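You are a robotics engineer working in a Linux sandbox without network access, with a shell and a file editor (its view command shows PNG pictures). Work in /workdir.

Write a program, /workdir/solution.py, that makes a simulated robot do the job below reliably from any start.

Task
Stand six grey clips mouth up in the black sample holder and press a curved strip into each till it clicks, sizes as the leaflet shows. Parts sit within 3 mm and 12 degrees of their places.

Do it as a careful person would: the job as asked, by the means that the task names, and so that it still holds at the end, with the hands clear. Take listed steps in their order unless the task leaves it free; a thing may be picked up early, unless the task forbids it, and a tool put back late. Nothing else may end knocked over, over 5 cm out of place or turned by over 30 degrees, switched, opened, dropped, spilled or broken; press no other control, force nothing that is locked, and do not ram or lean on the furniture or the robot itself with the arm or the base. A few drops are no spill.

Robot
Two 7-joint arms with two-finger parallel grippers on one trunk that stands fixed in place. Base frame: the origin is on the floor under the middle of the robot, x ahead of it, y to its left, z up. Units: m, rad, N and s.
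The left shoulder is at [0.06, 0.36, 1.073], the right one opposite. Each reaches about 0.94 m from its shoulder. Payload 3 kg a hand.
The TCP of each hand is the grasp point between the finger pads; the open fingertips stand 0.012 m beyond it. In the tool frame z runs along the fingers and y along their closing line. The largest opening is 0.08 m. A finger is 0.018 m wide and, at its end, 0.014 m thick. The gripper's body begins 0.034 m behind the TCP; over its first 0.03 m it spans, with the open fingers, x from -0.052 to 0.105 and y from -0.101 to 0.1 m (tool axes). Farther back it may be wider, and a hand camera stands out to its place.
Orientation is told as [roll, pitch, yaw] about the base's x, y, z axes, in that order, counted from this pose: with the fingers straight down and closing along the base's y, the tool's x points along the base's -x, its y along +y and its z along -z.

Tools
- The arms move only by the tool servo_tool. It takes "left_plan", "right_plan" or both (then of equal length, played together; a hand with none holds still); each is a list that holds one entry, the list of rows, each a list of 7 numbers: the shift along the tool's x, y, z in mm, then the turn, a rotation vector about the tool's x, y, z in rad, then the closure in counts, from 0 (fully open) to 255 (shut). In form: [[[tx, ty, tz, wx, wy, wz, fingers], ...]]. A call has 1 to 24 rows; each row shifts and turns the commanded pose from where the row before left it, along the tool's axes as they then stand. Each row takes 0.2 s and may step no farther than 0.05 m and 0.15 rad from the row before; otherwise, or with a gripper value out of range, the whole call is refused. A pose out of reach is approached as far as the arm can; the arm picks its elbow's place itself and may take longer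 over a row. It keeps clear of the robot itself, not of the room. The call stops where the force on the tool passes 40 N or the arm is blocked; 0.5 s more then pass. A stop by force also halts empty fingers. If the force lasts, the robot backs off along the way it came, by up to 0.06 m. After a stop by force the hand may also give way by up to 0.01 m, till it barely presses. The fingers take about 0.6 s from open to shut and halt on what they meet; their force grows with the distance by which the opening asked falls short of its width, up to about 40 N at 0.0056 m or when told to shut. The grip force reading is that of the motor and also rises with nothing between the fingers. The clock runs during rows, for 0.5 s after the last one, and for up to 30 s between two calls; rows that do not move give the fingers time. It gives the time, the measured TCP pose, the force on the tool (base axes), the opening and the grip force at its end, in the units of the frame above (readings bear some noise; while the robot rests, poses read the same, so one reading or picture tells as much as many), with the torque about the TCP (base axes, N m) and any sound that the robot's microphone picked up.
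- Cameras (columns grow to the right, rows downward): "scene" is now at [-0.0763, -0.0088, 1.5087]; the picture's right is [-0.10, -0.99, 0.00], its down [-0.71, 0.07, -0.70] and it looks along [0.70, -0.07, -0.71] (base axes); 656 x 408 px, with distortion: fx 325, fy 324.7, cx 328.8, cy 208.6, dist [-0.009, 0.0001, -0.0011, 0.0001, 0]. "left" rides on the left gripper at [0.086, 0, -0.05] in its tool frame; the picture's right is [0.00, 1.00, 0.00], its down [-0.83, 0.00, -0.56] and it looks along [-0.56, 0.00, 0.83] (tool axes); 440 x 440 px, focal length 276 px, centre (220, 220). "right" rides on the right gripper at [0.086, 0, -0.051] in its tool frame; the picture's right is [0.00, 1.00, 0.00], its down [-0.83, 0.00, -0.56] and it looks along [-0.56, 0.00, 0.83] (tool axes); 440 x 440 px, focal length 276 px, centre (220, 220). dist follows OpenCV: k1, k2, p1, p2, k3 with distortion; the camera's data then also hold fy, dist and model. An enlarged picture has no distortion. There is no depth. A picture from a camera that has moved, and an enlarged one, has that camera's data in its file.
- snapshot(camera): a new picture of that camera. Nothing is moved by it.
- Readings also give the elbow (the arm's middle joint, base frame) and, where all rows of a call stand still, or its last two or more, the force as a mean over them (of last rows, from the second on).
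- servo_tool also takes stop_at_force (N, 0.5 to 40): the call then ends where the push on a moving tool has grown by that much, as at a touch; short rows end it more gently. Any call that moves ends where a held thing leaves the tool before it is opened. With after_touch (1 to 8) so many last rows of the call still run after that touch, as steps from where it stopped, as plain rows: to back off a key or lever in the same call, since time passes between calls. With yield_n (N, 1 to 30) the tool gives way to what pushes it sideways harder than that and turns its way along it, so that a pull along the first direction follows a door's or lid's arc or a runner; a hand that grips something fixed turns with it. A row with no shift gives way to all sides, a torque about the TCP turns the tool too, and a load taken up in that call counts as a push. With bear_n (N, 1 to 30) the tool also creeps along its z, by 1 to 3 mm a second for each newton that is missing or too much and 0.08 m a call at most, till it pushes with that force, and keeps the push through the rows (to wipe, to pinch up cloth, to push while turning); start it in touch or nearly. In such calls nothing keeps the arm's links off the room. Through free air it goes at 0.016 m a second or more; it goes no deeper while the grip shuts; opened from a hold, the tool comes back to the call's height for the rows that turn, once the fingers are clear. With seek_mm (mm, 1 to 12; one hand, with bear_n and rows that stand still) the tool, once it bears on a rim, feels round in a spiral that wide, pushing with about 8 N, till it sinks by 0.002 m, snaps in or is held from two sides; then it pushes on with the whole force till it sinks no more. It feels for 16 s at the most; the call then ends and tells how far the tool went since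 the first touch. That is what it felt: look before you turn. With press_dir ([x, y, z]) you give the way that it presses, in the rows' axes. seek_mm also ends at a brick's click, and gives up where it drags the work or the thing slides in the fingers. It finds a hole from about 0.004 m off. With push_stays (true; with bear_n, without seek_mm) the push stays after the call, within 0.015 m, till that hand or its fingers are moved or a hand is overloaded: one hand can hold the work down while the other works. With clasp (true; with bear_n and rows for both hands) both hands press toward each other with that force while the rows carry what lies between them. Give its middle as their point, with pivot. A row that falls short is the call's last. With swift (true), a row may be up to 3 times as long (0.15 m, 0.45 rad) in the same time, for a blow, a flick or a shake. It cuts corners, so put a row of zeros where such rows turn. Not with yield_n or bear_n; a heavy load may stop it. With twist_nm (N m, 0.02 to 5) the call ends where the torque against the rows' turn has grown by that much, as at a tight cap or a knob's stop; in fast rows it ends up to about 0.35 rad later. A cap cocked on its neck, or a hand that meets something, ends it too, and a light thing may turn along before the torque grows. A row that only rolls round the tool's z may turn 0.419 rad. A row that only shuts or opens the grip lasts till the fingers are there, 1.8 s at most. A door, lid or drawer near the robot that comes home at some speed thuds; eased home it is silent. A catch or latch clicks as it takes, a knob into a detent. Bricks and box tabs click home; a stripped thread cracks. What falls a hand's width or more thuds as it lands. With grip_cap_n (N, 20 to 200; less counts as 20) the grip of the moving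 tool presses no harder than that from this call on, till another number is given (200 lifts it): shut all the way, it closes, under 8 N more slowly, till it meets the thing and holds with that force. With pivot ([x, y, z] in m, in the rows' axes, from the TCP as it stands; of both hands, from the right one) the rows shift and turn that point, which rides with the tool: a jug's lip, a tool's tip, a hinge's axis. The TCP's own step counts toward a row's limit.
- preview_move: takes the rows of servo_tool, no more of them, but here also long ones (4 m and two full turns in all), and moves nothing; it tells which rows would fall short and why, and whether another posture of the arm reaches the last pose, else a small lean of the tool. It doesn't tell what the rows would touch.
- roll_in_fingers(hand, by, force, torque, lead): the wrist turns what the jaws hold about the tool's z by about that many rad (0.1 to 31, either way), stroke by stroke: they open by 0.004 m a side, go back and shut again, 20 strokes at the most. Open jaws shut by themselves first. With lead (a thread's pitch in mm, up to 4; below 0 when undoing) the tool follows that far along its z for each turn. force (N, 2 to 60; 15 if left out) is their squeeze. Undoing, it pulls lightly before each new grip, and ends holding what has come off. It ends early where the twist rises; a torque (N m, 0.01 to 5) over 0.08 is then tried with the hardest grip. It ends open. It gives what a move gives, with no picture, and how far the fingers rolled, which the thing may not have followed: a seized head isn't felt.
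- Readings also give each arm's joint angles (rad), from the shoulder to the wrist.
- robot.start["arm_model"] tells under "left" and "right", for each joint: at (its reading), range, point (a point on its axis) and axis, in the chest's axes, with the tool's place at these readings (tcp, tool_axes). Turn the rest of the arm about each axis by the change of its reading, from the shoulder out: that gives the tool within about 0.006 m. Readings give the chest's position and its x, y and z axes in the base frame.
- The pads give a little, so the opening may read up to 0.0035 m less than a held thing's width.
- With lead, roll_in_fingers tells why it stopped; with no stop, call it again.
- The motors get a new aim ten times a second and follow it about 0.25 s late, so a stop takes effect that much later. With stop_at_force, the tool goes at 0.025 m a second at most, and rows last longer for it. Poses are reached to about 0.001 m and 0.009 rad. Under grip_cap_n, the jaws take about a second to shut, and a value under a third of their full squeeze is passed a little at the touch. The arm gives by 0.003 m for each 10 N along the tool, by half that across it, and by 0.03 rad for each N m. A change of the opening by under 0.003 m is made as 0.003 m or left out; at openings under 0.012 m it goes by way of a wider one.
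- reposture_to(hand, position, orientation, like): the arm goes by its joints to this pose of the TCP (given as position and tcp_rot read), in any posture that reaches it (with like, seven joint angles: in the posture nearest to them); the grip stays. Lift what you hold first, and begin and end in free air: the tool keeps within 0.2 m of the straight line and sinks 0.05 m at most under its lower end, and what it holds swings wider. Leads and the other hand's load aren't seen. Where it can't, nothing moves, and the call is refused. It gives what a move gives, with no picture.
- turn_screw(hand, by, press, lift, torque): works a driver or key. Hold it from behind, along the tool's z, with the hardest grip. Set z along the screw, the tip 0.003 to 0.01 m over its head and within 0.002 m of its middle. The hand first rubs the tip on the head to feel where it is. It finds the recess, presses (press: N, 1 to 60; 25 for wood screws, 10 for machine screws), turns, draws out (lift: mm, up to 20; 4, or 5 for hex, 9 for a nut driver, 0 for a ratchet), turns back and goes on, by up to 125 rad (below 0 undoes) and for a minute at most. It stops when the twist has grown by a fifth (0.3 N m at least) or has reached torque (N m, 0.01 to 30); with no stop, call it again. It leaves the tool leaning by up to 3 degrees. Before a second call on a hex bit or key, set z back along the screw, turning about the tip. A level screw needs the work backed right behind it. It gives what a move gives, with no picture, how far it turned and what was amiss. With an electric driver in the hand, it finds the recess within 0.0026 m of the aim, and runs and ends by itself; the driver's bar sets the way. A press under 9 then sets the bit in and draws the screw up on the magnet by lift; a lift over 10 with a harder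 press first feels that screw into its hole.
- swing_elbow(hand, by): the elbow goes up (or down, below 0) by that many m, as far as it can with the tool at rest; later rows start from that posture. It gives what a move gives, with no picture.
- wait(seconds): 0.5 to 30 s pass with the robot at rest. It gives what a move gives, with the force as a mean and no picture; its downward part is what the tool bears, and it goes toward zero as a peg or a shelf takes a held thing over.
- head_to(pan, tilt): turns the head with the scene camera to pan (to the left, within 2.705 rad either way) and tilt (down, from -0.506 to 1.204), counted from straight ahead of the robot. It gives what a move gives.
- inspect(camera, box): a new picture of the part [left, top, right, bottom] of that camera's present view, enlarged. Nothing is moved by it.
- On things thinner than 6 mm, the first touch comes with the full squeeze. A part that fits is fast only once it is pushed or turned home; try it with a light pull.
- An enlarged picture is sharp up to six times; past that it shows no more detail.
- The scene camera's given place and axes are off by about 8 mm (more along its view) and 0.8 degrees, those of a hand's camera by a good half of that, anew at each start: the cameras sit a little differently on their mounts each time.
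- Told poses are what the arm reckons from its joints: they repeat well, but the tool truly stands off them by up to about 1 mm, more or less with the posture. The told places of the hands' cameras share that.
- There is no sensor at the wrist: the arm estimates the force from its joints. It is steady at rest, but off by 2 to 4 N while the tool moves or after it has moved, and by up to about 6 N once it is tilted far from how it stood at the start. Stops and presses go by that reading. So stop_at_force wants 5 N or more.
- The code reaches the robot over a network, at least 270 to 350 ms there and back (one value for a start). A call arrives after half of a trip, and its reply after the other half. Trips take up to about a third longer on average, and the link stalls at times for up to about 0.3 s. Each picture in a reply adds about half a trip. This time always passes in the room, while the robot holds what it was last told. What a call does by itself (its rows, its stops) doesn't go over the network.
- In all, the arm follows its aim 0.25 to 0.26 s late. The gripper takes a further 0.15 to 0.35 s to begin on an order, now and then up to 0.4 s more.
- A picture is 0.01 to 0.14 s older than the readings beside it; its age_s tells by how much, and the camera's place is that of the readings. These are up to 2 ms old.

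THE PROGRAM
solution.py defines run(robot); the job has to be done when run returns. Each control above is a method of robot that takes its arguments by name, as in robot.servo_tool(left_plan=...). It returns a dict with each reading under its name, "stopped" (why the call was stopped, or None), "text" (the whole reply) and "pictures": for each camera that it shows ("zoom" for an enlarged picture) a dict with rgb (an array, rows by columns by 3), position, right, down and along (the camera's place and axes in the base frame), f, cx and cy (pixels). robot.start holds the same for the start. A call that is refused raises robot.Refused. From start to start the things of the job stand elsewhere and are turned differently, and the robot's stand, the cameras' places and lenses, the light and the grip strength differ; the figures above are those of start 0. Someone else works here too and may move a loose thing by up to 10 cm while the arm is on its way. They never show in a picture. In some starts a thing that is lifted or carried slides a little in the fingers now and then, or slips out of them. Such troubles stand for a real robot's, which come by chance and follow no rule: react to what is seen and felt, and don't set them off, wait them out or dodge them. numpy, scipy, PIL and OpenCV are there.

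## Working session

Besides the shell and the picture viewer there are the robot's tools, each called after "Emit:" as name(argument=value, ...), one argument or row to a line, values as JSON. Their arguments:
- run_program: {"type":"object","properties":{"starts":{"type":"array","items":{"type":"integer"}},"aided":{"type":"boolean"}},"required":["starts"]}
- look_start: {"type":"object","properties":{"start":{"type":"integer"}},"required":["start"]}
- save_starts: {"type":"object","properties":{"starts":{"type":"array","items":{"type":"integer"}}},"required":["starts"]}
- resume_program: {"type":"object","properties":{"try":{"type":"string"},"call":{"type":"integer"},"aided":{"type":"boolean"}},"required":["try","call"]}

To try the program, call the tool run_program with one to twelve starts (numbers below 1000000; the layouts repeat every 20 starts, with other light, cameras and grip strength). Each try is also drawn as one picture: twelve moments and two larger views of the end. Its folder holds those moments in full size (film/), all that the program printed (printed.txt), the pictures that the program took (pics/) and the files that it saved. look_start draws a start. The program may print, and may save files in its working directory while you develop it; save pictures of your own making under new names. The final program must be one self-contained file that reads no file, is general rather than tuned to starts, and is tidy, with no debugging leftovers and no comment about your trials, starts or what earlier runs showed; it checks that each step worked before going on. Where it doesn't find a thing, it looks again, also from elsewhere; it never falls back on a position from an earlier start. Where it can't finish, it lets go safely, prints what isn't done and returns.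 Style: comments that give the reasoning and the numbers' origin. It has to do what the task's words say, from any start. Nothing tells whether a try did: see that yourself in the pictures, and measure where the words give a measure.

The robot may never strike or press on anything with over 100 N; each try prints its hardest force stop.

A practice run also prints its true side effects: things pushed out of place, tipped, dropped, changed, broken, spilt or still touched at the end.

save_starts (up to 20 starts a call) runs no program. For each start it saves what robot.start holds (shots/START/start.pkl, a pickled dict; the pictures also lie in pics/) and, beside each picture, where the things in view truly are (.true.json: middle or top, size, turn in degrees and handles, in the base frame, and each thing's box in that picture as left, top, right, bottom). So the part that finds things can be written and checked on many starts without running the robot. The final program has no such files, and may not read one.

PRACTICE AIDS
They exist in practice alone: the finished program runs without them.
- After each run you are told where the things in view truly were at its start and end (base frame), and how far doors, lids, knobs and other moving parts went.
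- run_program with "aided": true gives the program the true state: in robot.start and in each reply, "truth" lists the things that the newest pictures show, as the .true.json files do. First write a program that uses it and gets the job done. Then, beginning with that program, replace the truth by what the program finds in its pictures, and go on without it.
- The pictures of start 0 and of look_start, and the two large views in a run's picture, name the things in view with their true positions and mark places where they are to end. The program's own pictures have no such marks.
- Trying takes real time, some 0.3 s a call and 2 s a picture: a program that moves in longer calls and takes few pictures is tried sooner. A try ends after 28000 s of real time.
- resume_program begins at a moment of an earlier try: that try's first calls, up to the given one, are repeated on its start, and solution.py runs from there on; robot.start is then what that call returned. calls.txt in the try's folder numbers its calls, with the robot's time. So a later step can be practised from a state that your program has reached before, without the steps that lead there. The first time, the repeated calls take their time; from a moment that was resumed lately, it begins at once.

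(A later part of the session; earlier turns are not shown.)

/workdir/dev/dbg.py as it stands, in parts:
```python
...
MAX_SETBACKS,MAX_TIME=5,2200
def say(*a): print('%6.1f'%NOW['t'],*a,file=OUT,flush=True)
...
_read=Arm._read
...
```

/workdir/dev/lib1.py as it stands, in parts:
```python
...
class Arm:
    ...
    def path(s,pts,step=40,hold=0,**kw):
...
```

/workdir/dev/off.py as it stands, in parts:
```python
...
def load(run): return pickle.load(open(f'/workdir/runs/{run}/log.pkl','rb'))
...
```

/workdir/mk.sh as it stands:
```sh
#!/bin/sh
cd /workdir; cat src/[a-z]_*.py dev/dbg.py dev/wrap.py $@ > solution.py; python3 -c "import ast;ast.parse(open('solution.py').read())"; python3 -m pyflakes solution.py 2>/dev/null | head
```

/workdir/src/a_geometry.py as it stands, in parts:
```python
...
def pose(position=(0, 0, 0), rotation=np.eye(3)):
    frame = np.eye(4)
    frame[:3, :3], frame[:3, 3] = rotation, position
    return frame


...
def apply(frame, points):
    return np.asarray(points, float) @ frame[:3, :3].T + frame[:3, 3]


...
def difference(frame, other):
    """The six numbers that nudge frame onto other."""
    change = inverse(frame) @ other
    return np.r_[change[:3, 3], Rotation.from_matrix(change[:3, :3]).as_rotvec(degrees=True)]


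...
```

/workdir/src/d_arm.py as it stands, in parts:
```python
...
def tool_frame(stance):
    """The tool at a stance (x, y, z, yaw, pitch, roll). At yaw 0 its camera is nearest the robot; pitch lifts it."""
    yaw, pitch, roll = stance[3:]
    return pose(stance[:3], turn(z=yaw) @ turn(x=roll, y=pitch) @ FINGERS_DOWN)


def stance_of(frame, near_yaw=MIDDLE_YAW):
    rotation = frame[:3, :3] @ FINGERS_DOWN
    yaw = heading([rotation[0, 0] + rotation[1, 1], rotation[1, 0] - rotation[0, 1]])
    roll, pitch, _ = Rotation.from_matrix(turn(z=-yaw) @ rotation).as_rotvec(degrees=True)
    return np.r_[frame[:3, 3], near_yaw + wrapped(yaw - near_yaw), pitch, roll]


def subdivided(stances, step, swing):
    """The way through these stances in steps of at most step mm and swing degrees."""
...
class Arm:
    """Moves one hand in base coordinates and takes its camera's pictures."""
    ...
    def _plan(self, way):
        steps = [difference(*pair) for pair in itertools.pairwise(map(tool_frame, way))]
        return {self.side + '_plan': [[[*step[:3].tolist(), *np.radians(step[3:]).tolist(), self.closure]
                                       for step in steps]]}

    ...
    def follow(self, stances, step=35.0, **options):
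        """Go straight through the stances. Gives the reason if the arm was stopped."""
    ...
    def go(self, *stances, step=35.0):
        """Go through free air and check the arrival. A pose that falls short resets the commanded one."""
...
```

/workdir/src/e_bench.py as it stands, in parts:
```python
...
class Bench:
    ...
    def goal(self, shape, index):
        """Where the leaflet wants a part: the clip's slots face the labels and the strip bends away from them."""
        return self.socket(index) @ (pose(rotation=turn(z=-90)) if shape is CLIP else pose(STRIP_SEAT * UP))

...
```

Emit:
run_program(
  starts=[2,4,6,9],
)

```text
start 2: the program ran to its end; ended at 787 s after 550 calls; force stops 1, the hardest at 40 N; side effects: none; picture: runs/025_start2/film.png
truly, at the start (base frame, m): upright grey clip middle [0.579, 0.019, 0.747], turned 180.0 degrees; upright grey clip middle [0.575, -0.317, 0.747], turned -142.0 degrees; upright grey clip middle [0.711, -0.371, 0.747], turned 24.0 degrees; upright grey clip middle [0.691, -0.057, 0.742], turned -90.0 degrees; upright grey clip middle [0.691, -0.139, 0.742], turned 74.0 degrees; upright grey clip middle [0.714, -0.16, 0.747], turned 38.0 degrees; short sample strip middle [0.762, -0.204, 0.762], turned -90.0 degrees; short sample strip middle [0.762, -0.096, 0.762], turned -90.0 degrees; medium sample strip middle [0.767, -0.24, 0.765], turned -90.0 degrees; medium sample strip middle [0.767, -0.132, 0.765], turned -90.0 degrees; long sample strip middle [0.775, -0.06, 0.768], turned -90.0 degrees; long sample strip middle [0.775, -0.168, 0.768], turned -90.0 degrees; white sample box lid flap middle [0.545, 0.11, 0.741], turned to 0.0 degrees (shut 90.0, open 0.0); white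 sample box lid middle [0.545, 0.206, 0.741], turned to 0.0 degrees (shut 90.0, open 0.0); white sample box right lid wing middle [0.429, 0.203, 0.741], turned to 0.0 degrees (shut 90.0, open 0.0); white sample box left lid wing middle [0.66, 0.203, 0.741], turned to 0.0 degrees (shut 90.0, open 0.0)
truly, at the end (base frame, m): upright grey clip middle [0.661, -0.06, 0.755], turned -90.0 degrees; upright grey clip middle [0.661, -0.132, 0.755], turned -90.0 degrees; upright grey clip middle [0.661, -0.167, 0.755], turned -90.0 degrees; upright grey clip middle [0.661, -0.239, 0.755], turned -90.0 degrees; upright grey clip middle [0.661, -0.204, 0.755], turned -90.0 degrees; upright grey clip middle [0.66, -0.096, 0.755], turned -90.0 degrees; short sample strip middle [0.666, -0.096, 0.766], turned -90.0 degrees; short sample strip middle [0.669, -0.06, 0.765], turned -90.0 degrees; medium sample strip middle [0.675, -0.167, 0.768], turned -90.0 degrees; medium sample strip middle [0.675, -0.132, 0.768], turned -90.0 degrees; long sample strip middle [0.683, -0.239, 0.77], turned -90.0 degrees; long sample strip middle [0.683, -0.204, 0.77], turned -90.0 degrees; leaflet middle [0.899, -0.182, 0.873], turned -90.0 degrees; white sample box right side middle [0.419, 0.412, 0.741], turned to 0.0 degrees (shut 90.0, open 0.0); white sample box right front ear middle [0.419, 0.519, 0.741], turned to -0.0 degrees (shut 90.0, open 0.0); white sample box right back ear middle [0.419, 0.307, 0.741], turned to 0.0 degrees (shut 90.0, open 0.0)
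truly, parts that move: white sample box lid flap turns from 90 (shut) to 0 (open) degrees: 0 at the start, 0 to 0 on the way, 0 at the end; white sample box lid turns from 90 (shut) to 0 (open) degrees: 0 at the start, 0 to 0 on the way, 0 at the end; white sample box right lid wing turns from 90 (shut) to 0 (open) degrees: 0 at the start, 0 to 0 on the way, 0 at the end; white sample box left lid wing turns from 90 (shut) to 0 (open) degrees: 0 at the start, 0 to 0 on the way, 0 at the end; white sample box right side turns from 90 (shut) to 0 (open) degrees: 0 at the start, 0 to 0 on the way, 0 at the end; white sample box right front ear turns from 90 (shut) to 0 (open) degrees: -0 at the start, -0 to -0 on the way, -0 at the end; white sample box right back ear turns from 90 (shut) to 0 (open) degrees: 0 at the start, 0 to 0 on the way, 0 at the end

start 4: the program ran to its end; ended at 628 s after 449 calls; force stops 1, the hardest at 40 N; side effects: none; picture: runs/025_start4/film.png
truly, at the start (base frame, m): upright grey clip middle [0.469, 0.055, 0.747], turned 71.0 degrees; upright grey clip middle [0.657, 0.008, 0.747], turned 92.0 degrees; upright grey clip middle [0.468, -0.144, 0.747], turned -61.0 degrees; upright grey clip middle [0.594, -0.322, 0.747], turned -75.0 degrees; upright grey clip middle [0.655, -0.259, 0.747], turned -169.0 degrees; upright grey clip middle [0.623, 0.022, 0.748], turned 27.0 degrees; short sample strip middle [0.712, -0.154, 0.762], turned -90.0 degrees; short sample strip middle [0.712, -0.046, 0.762], turned -90.0 degrees; medium sample strip middle [0.717, -0.19, 0.765], turned -90.0 degrees; medium sample strip middle [0.717, -0.082, 0.765], turned -90.0 degrees; long sample strip middle [0.725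, -0.01, 0.768], turned -90.0 degrees; long sample strip middle [0.725, -0.118, 0.768], turned -90.0 degrees; white sample box lid flap middle [0.495, 0.16, 0.741], turned to 0.0 degrees (shut 90.0, open 0.0); white sample box left lid wing middle [0.61, 0.253, 0.741], turned to 0.0 degrees (shut 90.0, open 0.0); white sample box lid middle [0.495, 0.256, 0.741], turned to 0.0 degrees (shut 90.0, open 0.0); yellow packet middle [0.7, 0.252, 0.75], turned -85.0 degrees
truly, at the end (base frame, m): upright grey clip middle [0.611, -0.154, 0.755], turned -90.0 degrees; upright grey clip middle [0.611, -0.01, 0.755], turned -90.0 degrees; upright grey clip middle [0.61, -0.046, 0.755], turned -90.0 degrees; upright grey clip middle [0.611, -0.117, 0.755], turned -90.0 degrees; upright grey clip middle [0.61, -0.082, 0.755], turned -90.0 degrees; upright grey clip middle [0.611, -0.19, 0.755], turned -90.0 degrees; short sample strip middle [0.616, -0.046, 0.766], turned -90.0 degrees; short sample strip middle [0.619, -0.01, 0.765], turned -89.0 degrees; medium sample strip middle [0.625, -0.117, 0.768], turned -89.0 degrees; medium sample strip middle [0.622, -0.082, 0.77], turned -89.0 degrees; long sample strip middle [0.633, -0.19, 0.77], turned -90.0 degrees; long sample strip middle [0.633, -0.154, 0.77], turned -89.0 degrees; leaflet middle [0.844, -0.13, 0.873], turned -90.0 degrees; white sample box right side middle [0.369, 0.462, 0.741], turned to 0.0 degrees (shut 90.0, open 0.0); white sample box right back ear middle [0.369, 0.357, 0.741], turned to 0.0 degrees (shut 90.0, open 0.0); white sample box middle [0.495, 0.462, 0.741], turned -180.0 degrees
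truly, parts that move: white sample box lid flap turns from 90 (shut) to 0 (open) degrees: 0 at the start, 0 to 0 on the way, 0 at the end; white sample box left lid wing turns from 90 (shut) to 0 (open) degrees: 0 at the start, 0 to 0 on the way, 0 at the end; white sample box lid turns from 90 (shut) to 0 (open) degrees: 0 at the start, 0 to 0 on the way, 0 at the end; white sample box right side turns from 90 (shut) to 0 (open) degrees: 0 at the start, 0 to 0 on the way, 0 at the end; white sample box right back ear turns from 90 (shut) to 0 (open) degrees: 0 at the start, 0 to 0 on the way, 0 at the end; white sample box back wall turns from 90 (shut) to 0 (open) degrees: -0 at the start, -0 to -0 on the way, -0 at the end; white sample box right lid wing turns from 90 (shut) to 0 (open) degrees: 0 at the start, 0 to 0 on the way, 0 at the end

start 6: the program ran to its end; ended at 608 s after 444 calls; force stops 0; side effects: none; picture: runs/025_start6/film.png
truly, at the start (base frame, m): upright grey clip middle [0.584, -0.359, 0.747], turned 78.0 degrees; upright grey clip middle [0.589, -0.189, 0.742], turned -104.0 degrees; upright grey clip middle [0.615, -0.113, 0.747], turned -50.0 degrees; upright grey clip middle [0.608, -0.276, 0.747], turned -39.0 degrees; upright grey clip middle [0.428, -0.202, 0.747], turned -51.0 degrees; upright grey clip middle [0.506, -0.199, 0.747], turned 69.0 degrees; short sample strip middle [0.662, -0.204, 0.762], turned -90.0 degrees; short sample strip middle [0.662, -0.096, 0.762], turned -90.0 degrees; medium sample strip middle [0.667, -0.24, 0.765], turned -90.0 degrees; medium sample strip middle [0.667, -0.132, 0.765], turned -90.0 degrees; long sample strip middle [0.675, -0.06, 0.768], turned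 -90.0 degrees; long sample strip middle [0.675, -0.168, 0.768], turned -90.0 degrees; leaflet middle [0.794, -0.18, 0.873], turned -90.0 degrees; ink pad middle [0.36, -0.648, 0.828], turned -180.0 degrees; yellow packet middle [0.65, 0.202, 0.75], turned -85.0 degrees; white sample box left lid wing middle [0.56, 0.203, 0.741], turned to 0.0 degrees (shut 90.0, open 0.0)
truly, at the end (base frame, m): upright grey clip middle [0.561, -0.203, 0.755], turned -90.0 degrees; upright grey clip middle [0.561, -0.24, 0.755], turned -90.0 degrees; upright grey clip middle [0.56, -0.059, 0.755], turned -90.0 degrees; upright grey clip middle [0.561, -0.168, 0.755], turned -90.0 degrees; upright grey clip middle [0.561, -0.132, 0.755], turned -90.0 degrees; upright grey clip middle [0.56, -0.096, 0.755], turned -90.0 degrees; short sample strip middle [0.567, -0.096, 0.766], turned -90.0 degrees; short sample strip middle [0.566, -0.059, 0.766], turned -91.0 degrees; medium sample strip middle [0.575, -0.168, 0.768], turned -90.0 degrees; medium sample strip middle [0.575, -0.132, 0.768], turned -90.0 degrees; long sample strip middle [0.583, -0.24, 0.77], turned -90.0 degrees; long sample strip middle [0.583, -0.203, 0.77], turned -90.0 degrees; leaflet middle [0.794, -0.18, 0.873], turned -90.0 degrees; white sample box middle [0.445, 0.412, 0.741], turned -180.0 degrees; white sample box right side middle [0.319, 0.412, 0.741], turned to 0.0 degrees (shut 90.0, open 0.0); white sample box front wall middle [0.445, 0.518, 0.741], turned to -0.0 degrees (shut 90.0, open 0.0)
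truly, parts that move: white sample box left lid wing turns from 90 (shut) to 0 (open) degrees: 0 at the start, 0 to 0 on the way, 0 at the end; white sample box right side turns from 90 (shut) to 0 (open) degrees: 0 at the start, 0 to 0 on the way, 0 at the end; white sample box front wall turns from 90 (shut) to 0 (open) degrees: -0 at the start, -0 to -0 on the way, -0 at the end; white sample box back wall turns from 90 (shut) to 0 (open) degrees: -0 at the start, -0 to -0 on the way, -0 at the end; white sample box lid flap turns from 90 (shut) to 0 (open) degrees: 0 at the start, 0 to 0 on the way, 0 at the end

start 9: the program ran to its end; ended at 541 s after 354 calls; force stops 1, the hardest at 40 N; side effects: sh clip4 is still touched; picture: runs/025_start9/film.png
truly, at the start (base frame, m): upright grey clip middle [0.724, -0.023, 0.747], turned -109.0 degrees; upright grey clip middle [0.685, -0.149, 0.747], turned 108.0 degrees; upright grey clip middle [0.68, 0.033, 0.747], turned 53.0 degrees; upright grey clip middle [0.549, -0.231, 0.742], turned 99.0 degrees; upright grey clip middle [0.612, -0.191, 0.747], turned -165.0 degrees; upright grey clip middle [0.729, -0.209, 0.747], turned -161.0 degrees; short sample strip middle [0.762, -0.204, 0.762], turned -90.0 degrees; short sample strip middle [0.762, -0.096, 0.762], turned -90.0 degrees; medium sample strip middle [0.767, -0.24, 0.765], turned -90.0 degrees; medium sample strip middle [0.767, -0.132, 0.765], turned -90.0 degrees; long sample strip middle [0.775, -0.06, 0.768], turned -90.0 degrees; long sample strip middle [0.775, -0.168, 0.768], turned -90.0 degrees; white sample box lid flap middle [0.545, 0.11, 0.741], turned to 0.0 degrees (shut 90.0, open 0.0); white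 sample box lid middle [0.545, 0.206, 0.741], turned to 0.0 degrees (shut 90.0, open 0.0); white sample box right lid wing middle [0.429, 0.203, 0.741], turned to 0.0 degrees (shut 90.0, open 0.0); ink pad middle [0.46, -0.648, 0.828], turned -180.0 degrees
truly, at the end (base frame, m): upright grey clip middle [0.66, -0.06, 0.755], turned -90.0 degrees; upright grey clip middle [0.66, -0.096, 0.755], turned -90.0 degrees; upright grey clip middle [0.66, -0.203, 0.755], turned -90.0 degrees; upright grey clip middle [0.543, -0.226, 0.775], turned -63.0 degrees; upright grey clip middle [0.66, -0.132, 0.755], turned -90.0 degrees; upright grey clip middle [0.66, -0.168, 0.755], turned -90.0 degrees; short sample strip middle [0.762, -0.204, 0.762], turned -90.0 degrees; short sample strip middle [0.762, -0.096, 0.762], turned -90.0 degrees; medium sample strip middle [0.767, -0.24, 0.765], turned -90.0 degrees; medium sample strip middle [0.767, -0.132, 0.765], turned -90.0 degrees; long sample strip middle [0.775, -0.06, 0.768], turned -90.0 degrees; long sample strip middle [0.775, -0.168, 0.768], turned -90.0 degrees; white sample box right side middle [0.419, 0.412, 0.741], turned to 0.0 degrees (shut 90.0, open 0.0); white sample box right front ear middle [0.419, 0.519, 0.741], turned to -0.0 degrees (shut 90.0, open 0.0); white sample box right back ear middle [0.419, 0.307, 0.741], turned to 0.0 degrees (shut 90.0, open 0.0); white sample box lid flap middle [0.545, 0.11, 0.741], turned to 0.0 degrees (shut 90.0, open 0.0)
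truly, parts that move: white sample box lid flap turns from 90 (shut) to 0 (open) degrees: 0 at the start, 0 to 0 on the way, 0 at the end; white sample box lid turns from 90 (shut) to 0 (open) degrees: 0 at the start, 0 to 0 on the way, 0 at the end; white sample box right lid wing turns from 90 (shut) to 0 (open) degrees: 0 at the start, 0 to 0 on the way, 0 at the end; white sample box right side turns from 90 (shut) to 0 (open) degrees: 0 at the start, 0 to 0 on the way, 0 at the end; white sample box right front ear turns from 90 (shut) to 0 (open) degrees: -0 at the start, -0 to -0 on the way, -0 at the end; white sample box right back ear turns from 90 (shut) to 0 (open) degrees: 0 at the start, 0 to 0 on the way, 0 at the end; white sample box left lid wing turns from 90 (shut) to 0 (open) degrees: 0 at the start, 0 to 0 on the way, 0 at the end
```

```bash
cd /workdir && for s in 2 4 6 9; do echo "--- $s"; grep  "SETBACK\|STOP r.*40\|OFF\|ABORT\|press_home\|enter_clip\|HEARD [^s]\|unreach" runs/025_start$s/out.txt | cut -c1-170; cat runs/025_start$s/printed.txt; done
```

```text
--- 2
 350.0 SETBACK the right arm was stopped: stopped in row 9 (right hand): the held thing left the tool; the commanded pose is now the measured one q 0.91
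 350.0 OFF [586.9  -56.4  781.1  134.47  -0.17  -0.17] want [ 642.77 -203.66  780.5    -0.13    0.26   -0.  ] [-0.328, 0.958, 0.897, 1.897, -1.03, 0.836, -1.213] 0.0 
 504.3 STOP right [ 644.5 -240.1  768.4] [ 0.3 -1.1  0.8] stopped in row 9 (right hand): the force on the to
 519.0 STOP right [ 659.6 -240.   768.4] [1.3 1.7 0.3] stopped in row 2 (right hand): it sank and bears a
 556.3 enter_clip -> (np.True_, '') (0.0s)
 569.2 press_home -> True F=[ 1.3 -0.2  1.7] foot z -0.7 (0.0s)
 604.8 enter_clip -> (np.True_, '') (0.0s)
 613.1 press_home -> True F=[-4.3 -2.1 20.7] foot z 0.6 (0.0s)
 648.9 enter_clip -> (np.True_, '') (0.0s)
 648.9 press_home -> True F=[0.9 0.2 1. ] foot z 1.6 (0.0s)
 688.4 enter_clip -> (np.True_, '') (0.1s)
 692.7 press_home -> True F=[-1.2 -2.5 12.3] foot z 1.4 (0.0s)
 731.8 enter_clip -> (np.True_, '') (0.0s)
 737.5 press_home -> True F=[-5.  -0.9 16.3] foot z 1.7 (0.0s)
 776.1 enter_clip -> (np.True_, '') (0.0s)
 780.5 press_home -> True F=[-0.2 -1.3 10.4] foot z 1.3 (0.0s)
--- 4
 121.7 STOP right [640.1  44.2 754.1] [ 0.9 -1.8 -0.5] stopped in row 9 (right hand): the force on the to
 398.3 enter_clip -> (np.True_, '') (0.0s)
 405.0 press_home -> True F=[-2.1 -1.8 16.8] foot z 1.6 (0.0s)
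 440.6 enter_clip -> (np.True_, '') (0.0s)
 451.2 press_home -> True F=[-2.4 -3.4 25.2] foot z 0.3 (0.0s)
 486.4 enter_clip -> (np.True_, '') (0.0s)
 492.0 press_home -> True F=[-2.2 -2.6 13.4] foot z 1.3 (0.0s)
 530.5 enter_clip -> (np.True_, '') (0.0s)
 536.0 press_home -> True F=[-3.4 -2.8 14.2] foot z 1.7 (0.0s)
 574.6 enter_clip -> (np.True_, '') (0.1s)
 579.1 press_home -> True F=[-3.4 -1.4 10.8] foot z 1.8 (0.0s)
 616.9 enter_clip -> (np.True_, '') (0.0s)
 621.1 press_home -> True F=[-1.4 -2.6  9.9] foot z 1.6 (0.0s)
--- 6
 401.8 enter_clip -> (np.True_, '') (0.0s)
 409.5 press_home -> True F=[-5.7 -2.  25. ] foot z 1.1 (0.0s)
 444.2 enter_clip -> (np.True_, '') (0.0s)
 449.5 press_home -> True F=[-5.  -0.1 17.7] foot z 1.2 (0.0s)
 486.6 enter_clip -> (np.True_, '') (0.1s)
 486.6 press_home -> True F=[-0.1  0.5  1. ] foot z 1.7 (0.0s)
 526.0 enter_clip -> (np.True_, '') (0.1s)
 528.9 press_home -> True F=[-0.9  0.6  8. ] foot z 1.6 (0.0s)
 565.3 enter_clip -> (np.True_, '') (0.0s)
 565.3 press_home -> True F=[-1.6 -0.1  1.1] foot z 2.4 (0.0s)
 600.9 enter_clip -> (np.True_, '') (0.0s)
 600.9 press_home -> True F=[0.3 0.9 0. ] foot z 1.7 (0.0s)
--- 9
 327.7 SETBACK the clip does not come up q 0.9
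 369.9 SETBACK the clip does not come up q 0.91
 412.4 SETBACK the clip has slipped q 0.92
 456.7 SETBACK the right arm was stopped: stopped in row 10 (right hand): the held thing left the tool; the commanded pose is now the measured one q 0.9
 456.7 OFF [682.5   26.   791.9  173.61  -0.23  -0.34] want [692.28  -5.74 776.7    0.35  -0.06  -0.  ] [-0.04, 1.199, 0.888, 1.309, -0.956, 1.073, -2.058] 0.0 
 540.9 SETBACK the right arm does not get to its place q 0.92
 540.9 OFF [ 533.4  -231.9   782.7    26.67  -32.6     0.25] want [ 530.5  -231.72  765.9     0.35  -45.74    0.  ] [-0.187, 0.597, 0.389, 2.62, 0.014, -0.572, -0.398] 13
 540.9 ABORT setbacks
```

```bash
cd /workdir && echo 2; awk '$1>484 && $1<572' runs/025_start2/out.txt | cut -c1-230; echo 4;  awk '$1>100 && $1<140' runs/025_start4/out.txt | cut -c1-230; grep "seen_fitted.*strip" runs/025_start4/out.txt; grep -n "passed 40\|passes 40\|force on the tool" runs/025_start2/calls.txt | head -3
```

```text
2
 487.3 == STEP clip 5
 487.3 next_move -> clip at [592.61  -4.67 747.02] up=[0. 0. 1.] yaw=-90: w=14.4 pick [592.61  -4.67 760.32  -0.13   0.     0.  ] to GOAL (0.0s)
 494.3 align -> [-0.27 -0.51  0.02] (0.0s)
 496.0 lower -> 16.1/16.0 F=[ 0.2 -0.4  0.7] (0.0s)
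 499.1 pick -> q=0.81 [592.49  -5.41 747.02] w=13.8 dev [-0.66  0.    0.02  0.    0.07  0.  ] j [0.545, 0.728, 0.044, 1.833, -0.052, 0.578, 0.623] (0.1s)
 504.3 STOP right [ 644.5 -240.1  768.4] [ 0.3 -1.1  0.8] stopped in row 9 (right hand): the force on the to
 504.3 lower -> 12.1/22.0 F=[ 0.3 -1.1  0.8] foot [-15.15  -0.53   0.1 ] (0.0s)
 505.3 feel_foot moved by [-0.   -0.   -0.06  0.    0.    0.  ] free fit  q 0.81 F [-0.1 -1.1  3.1] w 13.8
 507.6 hover moved by [ 0.71 -0.94  0.08  0.05 -0.63 -0.02] free fit [-0.01  0.47 -0.42] q 0.89 F [ 1.1  0.7 -0.4] w 13.8
 509.3 align -> [-0.19  0.26  0.38] (0.0s)
 511.0 STOP right [ 661.  -239.5  773.3] [0.5 0.2 0.9] stopped in row 4 (right hand): the force on the to
 511.0 lower -> 2.4/13.8 F=[0.5 0.2 0.9] foot [ 0.3  -0.3   5.02] (0.0s)
 519.0 STOP right [ 659.6 -240.   768.4] [1.3 1.7 0.3] stopped in row 2 (right hand): it sank and bears a
 519.0 SEEK  foot [-0.78 -0.62  0.09] F [1.3 1.7 0.3] stance [-1.07 -0.78 -4.9   0.12 -0.8   0.46] |  ['stopped', 'text', 'time', 'the right tool went since the first touch', 'chest position', 'chest axes', 'head pan, tilt', 'stop
 523.6 seen_fitted -> True clip 5 q=0.9 [-0.2  -0.47  0.   -0.29 -0.11  0.51] (0.0s)
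 523.6 == STEP short strip 0
 523.6 next_move -> short strip at [760.64 -95.73 762.67] up=[-0.05 -0.    1.  ] yaw=0: w=7.4 pick [757.9  -95.73 774.73   0.05  -5.    -0.  ] to GOAL (0.1s)
 530.4 align -> [-0.17  0.23 -0.07] (0.0s)
 532.3 lower -> 20.3/19.9 F=[0.2 0.8 0.3] (0.0s)
 535.4 pick -> q=0.99 [761.57 -95.57 762.67] w=6.9 dev [0.06 0.   0.33 0.   0.16 0.  ] j [0.358, 0.958, 0.012, 1.361, -0.059, 0.744, 0.403] (0.1s)
 540.9 STOP right [645.8 -59.8 776.5] [ 0.1 -0.6  0.7] stopped in row 9 (right hand): the force on the to
 540.9 lower -> 13.7/22.0 F=[ 0.1 -0.6  0.7] foot [-15.93  -0.19  -0.06] (0.0s)
 541.9 feel_foot moved by [-0.   -0.    0.06  0.    0.    0.  ] free fit  q 0.99 F [ 0.1 -0.7  3. ] w 6.9
 544.1 hover moved by [-1.63 -0.46 -0.01  0.07  0.    0.05] free fit [-0.21 -0.    0.17] q 0.84 F [-1.   0.1 -0.7] w 6.9
 544.1 seen_fitted -> True clip 0 q=0.93 [ 0.12 -0.04  0.   -0.48 -0.07  0.38] (0.0s)
 545.9 align -> [ 0.34 -0.19  0.17] (0.0s)
 548.2   feel  foot [ 0.93 -1.41 10.53] roll 6.8 F [-0.1  1.6  0.3] 
 550.1   feel  foot [-0.54 -0.76 10.09] roll 0.0 F [ 0.6 -1.4 -0.9] 
 551.5   feel  foot [-0.25 -0.06  9.68] roll 0.0 F [-0.6 -1.7  6.5] 
 553.8   feel  foot [-1.74  0.34  5.79] roll 0.0 F [ 0.6 -0.1  1.3] 
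 556.3 STOP right [663.2 -59.4 779.5] [ 0.4 -0.3  0.6] stopped in row 8 (right hand): the force on the to
 556.3   feel  foot [-0.04 -0.16  2.99] roll 0.0 F [ 0.4 -0.3  0.6] STOPPED
 556.3 enter_clip -> (np.True_, '') (0.0s)
 569.2 STOP right [667.6 -58.9 775.8] [ 1.3 -0.2  1.7] stopped in row 2 (right hand): the force on the to
 569.2 HEARD snap
 569.2 press_home -> True F=[ 1.3 -0.2  1.7] foot z -0.7 (0.0s)
4
 109.1 align -> [-0.22 -0.17 -0.49] (0.0s)
 110.9 lower -> 16.0/16.5 F=[ 0.5  1.3 -0.5] (0.0s)
 113.8 pick -> q=0.93 [621.68  23.14 747.16] w=13.3 dev [ 0.28  0.   -0.51  0.   -0.    0.  ] j [0.33, 0.998, 0.443, 1.379, -0.702, 1.14, -1.026] (0.1s)
 121.7 STOP right [640.1  44.2 754.1] [ 0.9 -1.8 -0.5] stopped in row 9 (right hand): the force on the to
 121.7 lower -> 12.7/20.0 F=[ 0.9 -1.8 -0.5] foot [40.56 54.34 -6.08] (0.0s)
 126.2 == STEP clip 0
 126.2 next_move -> clip at [656.22   8.06 746.65] up=[-0. -0.  1.] yaw=92: w=14.4 pick [656.22   8.06 759.95 182.26   0.     0.  ] to GOAL (0.0s)
 136.4 align -> [0.08 0.55 0.35] (0.0s)
 138.1 lower -> 16.1/15.7 F=[0.6 0.2 0.1] (0.0s)
 408.9 seen_fitted -> True short strip 0 q=0.96 [ 1.24 -0.43  0.   -0.22  4.98  0.76] (0.0s)
 455.4 seen_fitted -> True short strip 1 q=1.0 [ 0.37 -0.37  0.   -0.07 -1.11  0.16] (0.0s)
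 495.9 seen_fitted -> True medium strip 2 q=1.0 [ 1.09 -0.34  0.    0.11 -0.99  1.39] (0.0s)
 540.2 seen_fitted -> True medium strip 3 q=0.99 [-1.08  0.45  0.    0.07  4.92  0.85] (0.0s)
 583.3 seen_fitted -> True long strip 4 q=0.98 [-0.1  -0.39  0.   -0.12  1.75  0.53] (0.0s)
 625.1 seen_fitted -> True long strip 5 q=0.99 [-1.93  0.18  0.   -0.28  4.92 -0.31] (0.0s)
```

```bash
cd /workdir && awk '$1>300' runs/025_start9/out.txt | cut -c1-230; grep "examine" runs/025_start9/out.txt | head -7 | cut -c1-200
```

```text
 300.3 align -> [0.01 0.49 0.1 ] (0.0s)
 301.9 STOP right [ 660.1 -168.3  774.2] [ 1.7 -1.9 -0.3] stopped in row 4 (right hand): the force on the to
 301.9 lower -> 2.5/13.8 F=[ 1.7 -1.9 -0.3] foot [ 0.29 -0.59  5.2 ] (0.0s)
 304.7 STOP right [ 659.1 -168.   769. ] [0.5 0.3 1. ] stopped in row 2 (right hand): it sank and bears a
 304.7 SEEK  foot [-0.57 -0.29  0.01] F [0.5 0.3 1. ] stance [-0.7  -0.29 -5.2  -0.13 -0.38  0.01] |  ['stopped', 'text', 'time', 'the right tool went since the first touch', 'chest position', 'chest axes', 'head pan, tilt', 'stop
 309.4 seen_fitted -> True clip 3 q=0.92 [ 0.26  0.05  0.   -0.13 -0.2  -0.3 ] (0.0s)
 309.4 == STEP clip 4
 309.4 next_move -> clip at [681.51  32.11 747.41] up=[ 0. -0.  1.] yaw=53: w=4.4 pick [681.51  32.11 765.41 232.77   0.     0.  ] to [691.98  -5.74 765.41   0.35   0.     0.  ] (1.4s)
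 323.5 align -> [-0.2   0.18 -0.19] (0.0s)
 325.4 lower -> 16.2/16.2 F=[-0.1 -1.4  1.8] (0.0s)
 327.7 STOP right [682.   35.6 773.6] [ 1.6 -0.3 -0.8] stopped in row 3 (right hand): the held thing left
 327.7 SETBACK the clip does not come up q 0.9
 330.6 == STEP clip 4
 339.1 grey_patches -> 1 (0.3s)
 350.8 examine -> [677.23  28.31 745.46] => clip at [681.67  32.25 747.41] up=[ 0. -0.  1.] yaw=53 q=0.95/380 rival 208 n=2 (3.1s)
 350.8 next_move -> clip at [681.67  32.25 747.41] up=[ 0. -0.  1.] yaw=53: w=4.4 pick [681.67  32.25 765.41 232.9    0.     0.  ] to [691.98  -5.74 765.41   0.35   0.     0.  ] (1.8s)
 365.8 align -> [-0.62 -0.52  0.41] (0.0s)
 367.5 lower -> 15.7/15.6 F=[0.  0.2 0.4] (0.0s)
 369.9 STOP right [681.9  35.2 766.3] [0.6 0.9 0.9] stopped in row 2 (right hand): the force on the to
 369.9 SETBACK the clip does not come up q 0.91
 372.8 == STEP clip 4
 381.3 grey_patches -> 1 (0.3s)
 392.8 examine -> [676.65  28.78 745.46] => clip at [681.2   33.15 747.41] up=[ 0. -0.  1.] yaw=53 q=0.93/368 rival 226 n=2 (3.4s)
 392.8 next_move -> clip at [681.2   33.15 747.41] up=[ 0. -0.  1.] yaw=53: w=4.4 pick [681.2   33.15 765.41 232.93   0.     0.  ] to [691.98  -5.74 765.41   0.35   0.     0.  ] (2.0s)
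 408.0 align -> [-0.24 -0.21  0.31] (0.0s)
 409.7 lower -> 15.8/15.7 F=[ 0.4 -1.4 -0.1] (0.0s)
 412.4 SETBACK the clip has slipped q 0.92
 415.5 == STEP clip 4
 424.0 grey_patches -> 1 (0.2s)
 435.4 examine -> [675.84  28.78 745.46] => clip at [680.14  33.67 747.41] up=[-0. -0.  1.] yaw=53 q=0.94/369 rival 222 n=2 (2.3s)
 435.4 next_move -> clip at [680.14  33.67 747.41] up=[-0. -0.  1.] yaw=53: w=4.4 pick [680.14  33.67 765.41 232.74  -0.     0.  ] to [691.98  -5.74 765.41   0.35   0.     0.  ] (1.4s)
 449.2 align -> [0.39 0.1  0.51] (0.0s)
 450.8 lower -> 16.3/15.5 F=[ 1.2 -0.8  0. ] (0.0s)
 453.6 pick -> q=0.9 [679.53  36.72 747.41] w=3.4 dev [-0.3   0.    0.71  0.   -0.06  0.  ] j [-0.051, 1.295, 0.977, 1.264, -1.084, 1.126, -3.044] (0.1s)
 456.7 STOP right [682.5  26.  791.9] [ 2.4  0.3 -1.2] stopped in row 10 (right hand): the held thing lef
 456.7 SETBACK the right arm was stopped: stopped in row 10 (right hand): the held thing left the tool; the commanded pose is now the measured one q 0.9
 456.7 OFF [682.5   26.   791.9  173.61  -0.23  -0.34] want [692.28  -5.74 776.7    0.35  -0.06  -0.  ] [-0.04, 1.199, 0.888, 1.309, -0.956, 1.073, -2.058] 0.0 
 459.8 == STEP clip 4
 465.8 grey_patches -> 1 (0.3s)
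 477.2 examine -> [679.71  27.66 745.46] => clip at [680.37  27.67 747.41] up=[ 0. -0.  1.] yaw=7 q=0.89/313 rival 247 n=2 (3.1s)
 477.2 next_move -> clip at [680.37  27.67 747.41] up=[ 0. -0.  1.] yaw=7: w=14.4 pick [680.62  25.69 760.71  97.02   0.    -0.  ] to GOAL (0.0s)
 486.1 align -> [-0.49  0.22 -0.51] (0.0s)
 488.0 lower -> 17.3/16.5 F=[1.7 0.1 1.3] (0.0s)
 490.9 pick -> q=0.91 [681.86  27.83 747.41] w=13.7 dev [ 0.26  0.    0.69  0.   -0.06  0.  ] j [0.031, 1.162, 0.749, 1.312, -0.836, 0.981, -0.759] (0.1s)
 498.3 STOP right [ 643.4 -205.1  768. ] [ 1.8 -1.3  1.7] stopped in row 9 (right hand): the force on the to
 498.3 lower -> 12.2/22.0 F=[ 1.8 -1.3  1.7] foot [-15.59  -0.59  -0.02] (0.0s)
 499.3 feel_foot moved by [0.   0.   0.02 0.   0.   0.  ] free fit  q 0.91 F [ 0.2 -1.7  6.4] w 13.7
 501.6 hover moved by [ 0.56  0.13  0.03 -0.01 -0.26  0.04] free fit [-0.02  0.71 -0.55] q 0.92 F [ 0.7 -0.1  1.3] w 13.7
 505.4 align -> [0.45 0.24 0.17] (0.0s)
 507.0 STOP right [ 659.9 -204.2  773.9] [ 1.1 -1.2  0.1] stopped in row 4 (right hand): the force on the to
 507.0 lower -> 1.7/13.8 F=[ 1.1 -1.2  0.1] foot [ 1.05 -0.35  5.93] (0.0s)
 510.2 STOP right [ 658.1 -203.7  767.8] [ 1.  -2.2  2.3] stopped in row 2 (right hand): it sank and bears a
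 510.2 SEEK  foot [-0.69  0.16 -0.16] F [ 1.  -2.2  2.3] stance [-0.77  0.24 -6.1   0.1  -0.22 -0.26] |  ['stopped', 'text', 'time', 'the right tool went since the first touch', 'chest position', 'chest axes', 'head pan, tilt', 's
 514.8 seen_fitted -> True clip 4 q=0.9 [-0.33  0.26  0.    0.16 -0.21  0.06] (0.0s)
 514.8 == STEP clip 5
 514.8 next_move -> clip at [ 550.21 -232.06  742.66] up=[ 0. -1.  0.] yaw=99: w=14.4 pick [ 543.07 -233.16  754.45  188.71   44.     -0.  ] to [ 531.55 -231.71  754.63    0.35  -46.      0.  ] (0.1s)
 527.4 align -> [-0.4   0.59 -0.55] (0.0s)
 529.2 lower -> 15.6/16.6 F=[ 0.5 -1.5  3.5] (0.0s)
 532.1 pick -> q=0.92 [ 551.05 -229.52  742.66] w=13.3 dev [ 1.25  0.   -0.25  0.    0.26  0.  ] j [-0.394, 0.578, 0.565, 2.368, -2.803, 0.539, -0.543] (0.1s)
 540.9 SETBACK the right arm does not get to its place q 0.92
 540.9 OFF [ 533.4  -231.9   782.7    26.67  -32.6     0.25] want [ 530.5  -231.72  765.9     0.35  -45.74    0.  ] [-0.187, 0.597, 0.389, 2.62, 0.014, -0.572, -0.398] 13.299999999999999  tool's z of: [2.618, -3.491] chest positio
 540.9 ABORT setbacks
 540.9 END
  42.7 examine -> [ 550.33 -232.49  745.46] => clip at [ 550.21 -232.06  742.66] up=[ 0. -1.  0.] yaw=99 q=0.91/374 rival 339 n=2 (3.7s)
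  89.2 examine -> [ 687.48 -148.77  745.46] => clip at [ 685.58 -149.08  747.41] up=[-0. -0.  1.] yaw=108 q=0.89/455 rival 189 n=3 (36.8s)
  99.5 examine -> [ 732.87 -209.07  745.46] => clip at [ 730.04 -209.42  747.41] up=[-0.  0.  1.] yaw=-161 q=0.94/378 rival 242 n=2 (3.5s)
 110.3 examine -> [ 614.33 -190.65  745.46] => clip at [ 613.55 -191.24  747.41] up=[-0.  0.  1.] yaw=-165 q=0.93/367 rival 215 n=2 (3.6s)
 121.5 examine -> [727.4  -18.68 745.46] => clip at [724.79 -23.54 747.41] up=[-0.  0.  1.] yaw=-109 q=0.89/316 rival 266 n=2 (3.7s)
 132.8 examine -> [677.47  28.15 745.46] => clip at [681.51  32.11 747.41] up=[ 0. -0.  1.] yaw=53 q=0.94/376 rival 227 n=2 (3.7s)
 350.8 examine -> [677.23  28.31 745.46] => clip at [681.67  32.25 747.41] up=[ 0. -0.  1.] yaw=53 q=0.95/380 rival 208 n=2 (3.1s)
```

```bash
cd /workdir && grep -h "find_bench" runs/025_start*/out.txt | cut -c1-200; grep -h "next_move" runs/025_start[2469]/out.txt | grep -v "to GOAL" | cut -c1-200; grep -v "stop_at\|grown" runs/025_start4/calls.txt | grep -i "stopp\|force" | head -5 | cut -c1-250; head -5 runs/025_start4/calls.txt; python3 -c "
import pickle,glob
s=pickle.load(open(sorted(glob.glob('shots/*/start.pkl'))[0],'rb'))
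for j in s['arm_model']['right']['joints'] if 'joints' in s['arm_model']['right'] else [s['arm_model']['right']]: print(j)
"; grep "STOP" runs/025_start4/out.txt | cut -c1-150 | head -8
```

```text
  13.8 find_bench -> [ 659.26 -149.7   748.07] yaw -0.13 lim [-156.98 -370.12  142.89  190.12] mount [ 0.61  4.43 -0.24  0.25 -0.48 -0.14] (1.1s)
  12.9 find_bench -> [ 609.29 -100.22  747.7 ] yaw 0.19 lim [-157.19 -369.91  137.33  189.75] mount [ 0.76 -3.    7.21 -0.46  0.15 -0.24] (1.2s)
  13.4 find_bench -> [ 559.19 -149.4   748.3 ] yaw -0.13 lim [-157.17 -370.03  138.73  190.44] mount [-5.36 -2.86 -1.82  0.22 -0.12 -0.07] (1.1s)
  13.0 find_bench -> [ 660.94 -150.4   748.46] yaw 0.35 lim [-158.08 -370.53  139.09  190.28] mount [-3.72 -0.49  4.26 -0.21 -0.38 -0.31] (0.9s)
 252.2 next_move -> clip at [ 689.95 -139.53  742.27] up=[-0.  1. -0.] yaw=74: w=14.4 pick [ 696.69 -141.4   753.52  164.48   -0.      0.  ] to [711.5  -26.44 753.52 -30.13   0.    -0.  ] (0.2s)
 282.6 next_move -> clip at [689.72 -56.56 742.27] up=[-0. -1. -0.] yaw=-90: w=14.4 pick [690.72 -56.56 753.52  -0.06   0.     0.  ] to [593.61  -4.67 753.52  -0.13  -0.     0.  ] (0.1s)
 303.1 next_move -> clip at [717.55 -29.96 742.27] up=[0. 1. 0.] yaw=-120: w=14.4 pick [711.31 -26.33 754.06 149.87  44.     0.  ] to [555.82  -4.58 754.24  -0.13 -46.    -0.  ] (0.3s)
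 378.8 next_move -> clip at [574.93 -23.05 742.27] up=[ 0. -1. -0.] yaw=-35: w=14.4 pick [576.66 -20.6  753.52  54.73   0.    -0.  ] to [545.55 -29.56 753.52  -0.13  -0.     0.  ] (0.1s)
 407.0 next_move -> clip at [542.55 -29.55 742.27] up=[ 0. -1.  0.] yaw=-90: w=14.4 pick [549.77 -29.57 754.06  -0.13  44.     0.  ] to [530.76 -29.52 754.24  -0.13 -46.    -0.  ] (0.1s)
 462.8 next_move -> clip at [592.61  -4.67 742.27] up=[ 0. -1.  0.] yaw=-90: w=14.4 pick [599.83  -4.69 754.06  -0.13  44.     0.  ] to [580.82  -4.64 754.24  -0.13 -46.    -0.  ] (0.1s)
  97.0 next_move -> clip at [622.88  22.15 747.16] up=[-0.14  0.95  0.27] yaw=27: w=14.4 pick [623.73  24.1  759.14 117.8   15.77   7.89] to [639.62  44.97 753.9    0.19   0.    -0.  ] (0.1s)
 301.4 next_move -> clip at [641.62  44.98 741.9 ] up=[0. 1. 0.] yaw=-90: w=14.4 pick [634.4   44.95 753.69 180.19  44.    -0.  ] to [529.83  44.61 753.87   0.19 -46.     0.  ] (0.1s)
 301.4 next_move -> clip at [ 587.7  -189.04  742.5 ] up=[-0. -1. -0.] yaw=-103: w=14.4 pick [ 595.49 -190.87  753.75  -13.25    0.      0.  ] to [ 449.95 -179.19  753.75   -0.13   -0.      0.  ] (0.2
 320.9 next_move -> clip at [ 441.95 -179.17  742.5 ] up=[ 0. -1.  0.] yaw=-90: w=14.4 pick [ 449.17 -179.19  754.3    -0.13   44.      0.  ] to [ 430.16 -179.15  754.47   -0.13  -46.     -0.  ] (0.1s
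 251.3 next_move -> clip at [ 730.04 -209.42  747.41] up=[-0.  0.  1.] yaw=-161: w=4.4 pick [ 724.38 -211.42  754.16   19.5    -0.     -0.  ] to [ 718.22 -211.59  754.16   90.35    0.      0.  ] (0.5s
 309.4 next_move -> clip at [681.51  32.11 747.41] up=[ 0. -0.  1.] yaw=53: w=4.4 pick [681.51  32.11 765.41 232.77   0.     0.  ] to [691.98  -5.74 765.41   0.35   0.     0.  ] (1.4s)
 350.8 next_move -> clip at [681.67  32.25 747.41] up=[ 0. -0.  1.] yaw=53: w=4.4 pick [681.67  32.25 765.41 232.9    0.     0.  ] to [691.98  -5.74 765.41   0.35   0.     0.  ] (1.8s)
 392.8 next_move -> clip at [681.2   33.15 747.41] up=[ 0. -0.  1.] yaw=53: w=4.4 pick [681.2   33.15 765.41 232.93   0.     0.  ] to [691.98  -5.74 765.41   0.35   0.     0.  ] (2.0s)
 435.4 next_move -> clip at [680.14  33.67 747.41] up=[-0. -0.  1.] yaw=53: w=4.4 pick [680.14  33.67 765.41 232.74  -0.     0.  ] to [691.98  -5.74 765.41   0.35   0.     0.  ] (1.4s)
 514.8 next_move -> clip at [ 550.21 -232.06  742.66] up=[ 0. -1.  0.] yaw=99: w=14.4 pick [ 543.07 -233.16  754.45  188.71   44.     -0.  ] to [ 531.55 -231.71  754.63    0.35  -46.      0.  ] (0.1s)
1 2.7 s servo_tool
2 3.0 s snapshot
3 5.3 s servo_tool
4 6.7 s servo_tool
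5 7.1 s inspect
{'at': [-0.01431, -0.22166, -0.00227, 2.36911, -0.00227, 0.99501, -0.01676], 'range': [[-2.86234, 2.86234], [-1.72788, 1.72788], [-2.86234, 2.86234], [0.10472, 3.03687], [-2.86234, 2.86234], [-0.57596, 3.12414], [-3.64774, 2.07694]], 'point': [[0.06, -0.36, 0.0], [0.06, -0.36, 0.0], [-0.0095, -0.359, 0.3083], [0.071, -0.3603, 0.3264], [0.4378, -0.3663, 0.1862], [0.4378, -0.3663, 0.1862], [0.5257, -0.3678, 0.0791]], 'axis': [[0.0, 0.0, 1.0], [0.0142, 0.9999, 0.0], [-0.2199, 0.0031, 0.9755], [0.0164, 0.9999, 0.0005], [0.8382, -0.0135, -0.5452], [0.0152, 0.9999, -0.0013], [-0.0008, -0.0013, -1.0]], 'slides': [False, False, False, False, False, False, False], 'tcp': [0.5256, -0.3679, -0.0209], 'tool_axes': [[-1.0, -0.0016, 0.0008], [-0.0016, 1.0, -0.0013], [-0.0008, -0.0013, -1.0]]}
 121.7 STOP right [640.1  44.2 754.1] [ 0.9 -1.8 -0.5] stopped in row 9 (right hand): the force on the to
 151.3 STOP right [593.7 -10.9 767.9] [ 0.9  0.5 -0.4] stopped in row 8 (right hand): the force on the to
 159.5 STOP right [611.6 -10.  767.6] [ 1.9  0.9 -0.2] stopped in row 7 (right hand): the force on the to
 179.8 STOP right [593.5 -47.2 768. ] [ 2.6  0.8 -1.1] stopped in row 9 (right hand): the force on the to
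 187.2 STOP right [609.8 -46.7 773.2] [ 0.3  0.  -1.2] stopped in row 3 (right hand): the force on the to
 190.1 STOP right [609.2 -46.5 767.9] [ 1.1 -0.3 -0.4] stopped in row 2 (right hand): it sank and bears a
 214.4 STOP right [594.7 -82.  768.2] [ 2.7 -0.5 -0.8] stopped in row 9 (right hand): the force on the to
 221.1 STOP right [611.  -81.8 773.1] [ 3.2 -0.2 -0.7] stopped in row 4 (right hand): the force on the to
```

```bash
cd /workdir && cat > dev/ik.py <<'EOF'
import pickle,glob,numpy as np,sys
from scipy.spatial.transform import Rotation as R
from scipy.optimize import least_squares
sys.path.insert(0,'.')
exec(open('src/a_geometry.py').read()); exec(open('src/b_shapes.py').read()); exec(open('src/c_vision.py').read()); exec(open('src/d_arm.py').read())
s=pickle.load(open(sorted(glob.glob('shots/*/start.pkl'))[0],'rb'))
M=s['arm_model']['right']; at=np.array(M['at']); P=np.array(M['point'])*1000; A=np.array(M['axis']); rng=np.array(M['range'])
T0=pose(np.array(M['tcp'])*1000,np.array(M['tool_axes']).T)
def fk(q):
    T=pose([0,0,1073]); el=None
    for i in range(7):
        if i==3: el=apply(T,P[3])
        T=T@pose(P[i],R.from_rotvec(A[i]/np.linalg.norm(A[i])*(q[i]-at[i])).as_matrix())@pose(-P[i])
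    return T@T0,el
def ik(st,j3,q0):
    G=tool_frame(st)
    def f(v):
        q=np.r_[v[:2],j3,v[2:]]; return difference(G,fk(q)[0])*[1,1,1,5,5,5]
    r=least_squares(f,np.r_[q0[:2],q0[3:]]); return np.r_[r.x[:2],j3,r.x[2:]],r.cost
if __name__=='__main__':
    np.set_printoptions(precision=2,suppress=True,linewidth=200)
    for x in (430,480,530,580):
      for y in (-420,-320,-230,-130,-30,60):
        out=[]
        for j3 in (0,0.6,1.2,-0.6):
            q,c=ik([x,y,754,0,-46,0],j3,np.array([0,0.6,0,2.4,0,-0.4,0])); out.append('%5.2f/%4.0f%s'%(q[5],fk(q)[1][2],'!' if c>1 else ' '))
        print(x,y,*out)
EOF
python3 dev/ik.py
```

```text
430 -420 -1.34/1205  -1.26/1157  -1.47/ 866! -1.47/1149 
430 -320 -1.36/1203  -1.46/1147  -1.73/ 839! -1.31/1153 
430 -230 -1.21/1217  -1.46/1162  -1.84/ 821! -1.04/1178 
430 -130 -0.99/1229  -1.34/1179  -1.87/ 885  -0.73/1201 
430 -30 -0.81/1220  -1.23/1176  -1.79/ 971  -0.45/1196 
430 60 -0.75/1190  -1.18/1152  -1.67/1004  -0.33/1152 
480 -420 -1.20/1220  -1.15/1181  -1.45/ 836! -1.31/1175 
480 -320 -1.21/1219  -1.30/1174  -1.62/ 826! -1.19/1179 
480 -230 -1.11/1225  -1.32/1179  -1.70/ 816  -0.98/1192 
480 -130 -0.93/1228  -1.24/1183  -1.73/ 943  -0.71/1202 
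480 -30 -0.78/1214  -1.16/1172  -1.67/ 992  -0.45/1192 
480 60 -0.71/1180  -1.12/1143  -1.57/1012  -0.31/1143 
530 -420 -1.07/1227  -1.04/1193  -1.28/ 923  -1.18/1187 
530 -320 -1.08/1226  -1.16/1188  -1.47/ 906  -1.07/1191 
530 -230 -1.00/1228  -1.19/1187  -1.56/ 940  -0.90/1198 
530 -130 -0.86/1224  -1.15/1182  -1.59/ 981  -0.67/1200 
530 -30 -0.73/1205  -1.09/1164  -1.54/1008  -0.43/1186 
530 60 -0.68/1165  -1.07/1130  -1.46/1018  -0.32/1131 
580 -420 -0.94/1226  -0.93/1196  -1.15/ 993  -1.05/1191 
580 -320 -0.95/1227  -1.04/1192  -1.33/ 979  -0.96/1195 
580 -230 -0.89/1225  -1.07/1187  -1.43/ 988  -0.82/1197 
580 -130 -0.78/1216  -1.05/1177  -1.46/1006  -0.61/1194 
580 -30 -0.67/1192  -1.02/1153  -1.43/1019  -0.39/1176 
580 60 -0.64/1144  -1.00/1113  -1.35/1020  -0.22/1133!
```

```bash
cd /workdir && cat > dev/x_reach.py <<'EOF'
def run(robot):
    try: _test(robot)
    except Exception: say(traceback.format_exc())
def _test(robot):
    global MAX_TIME,MAX_SETBACKS
    MAX_TIME=1e9; MAX_SETBACKS=1e9
    idle=Arm(robot,'left'); idle.go(np.array([400,420,1050,0,0,0.]))
    arm=Arm(robot,'right'); rnd=np.random.default_rng(1)
    J=lambda:np.array(arm.reply['right_joint angles'])
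    def pv(goal,swing):
        way=subdivided([arm.aim,goal],1000,swing)
        t=robot.preview_move(**arm._plan(way))['text']
        return 'ok' if 'every row is in reach' in t else 'NO:'+t[:t.find('time:')].replace('\n',' ')[:260] if swing<20 else 'NO'
    def mv(name,goal):
        a,b=pv(goal,120),pv(goal,12); arm.follow([goal]); e=abs(arm.stance-goal).max()
        say(name,goal[[0,1,3,4]],'coarse',a,'real','ok' if e<2.5 else 'SHORT %.0f'%e,J(),'fine',b)
        if e>2.5: arm.aim=arm.stance
        return e<2.5
    for k in range(22):
        front=[400,500][k%2]
        home=np.array([front+150,-150,880,0,0,0.])
        if not mv('home ',home):
            r=robot.reposture_to(hand='right',position=list(home[:3]/1000),orientation=[0,0,0],like=[0.3,0.6,0,1.9,0,0.7,0.3]); arm._read(r); arm.aim=stance_of(arm.tool); say('reposture',J())
        pick=np.array([front+rnd.uniform(30,130),rnd.uniform(-420,30),830,rnd.uniform(-100,230),44,0])
        if not mv(' pick',pick): continue
        mv('  put',np.array([front+28,np.clip(pick[1],-400,30),830,0,-46,0]))
EOF
./mk.sh dev/x_reach.py
```

```text
(no output)
```

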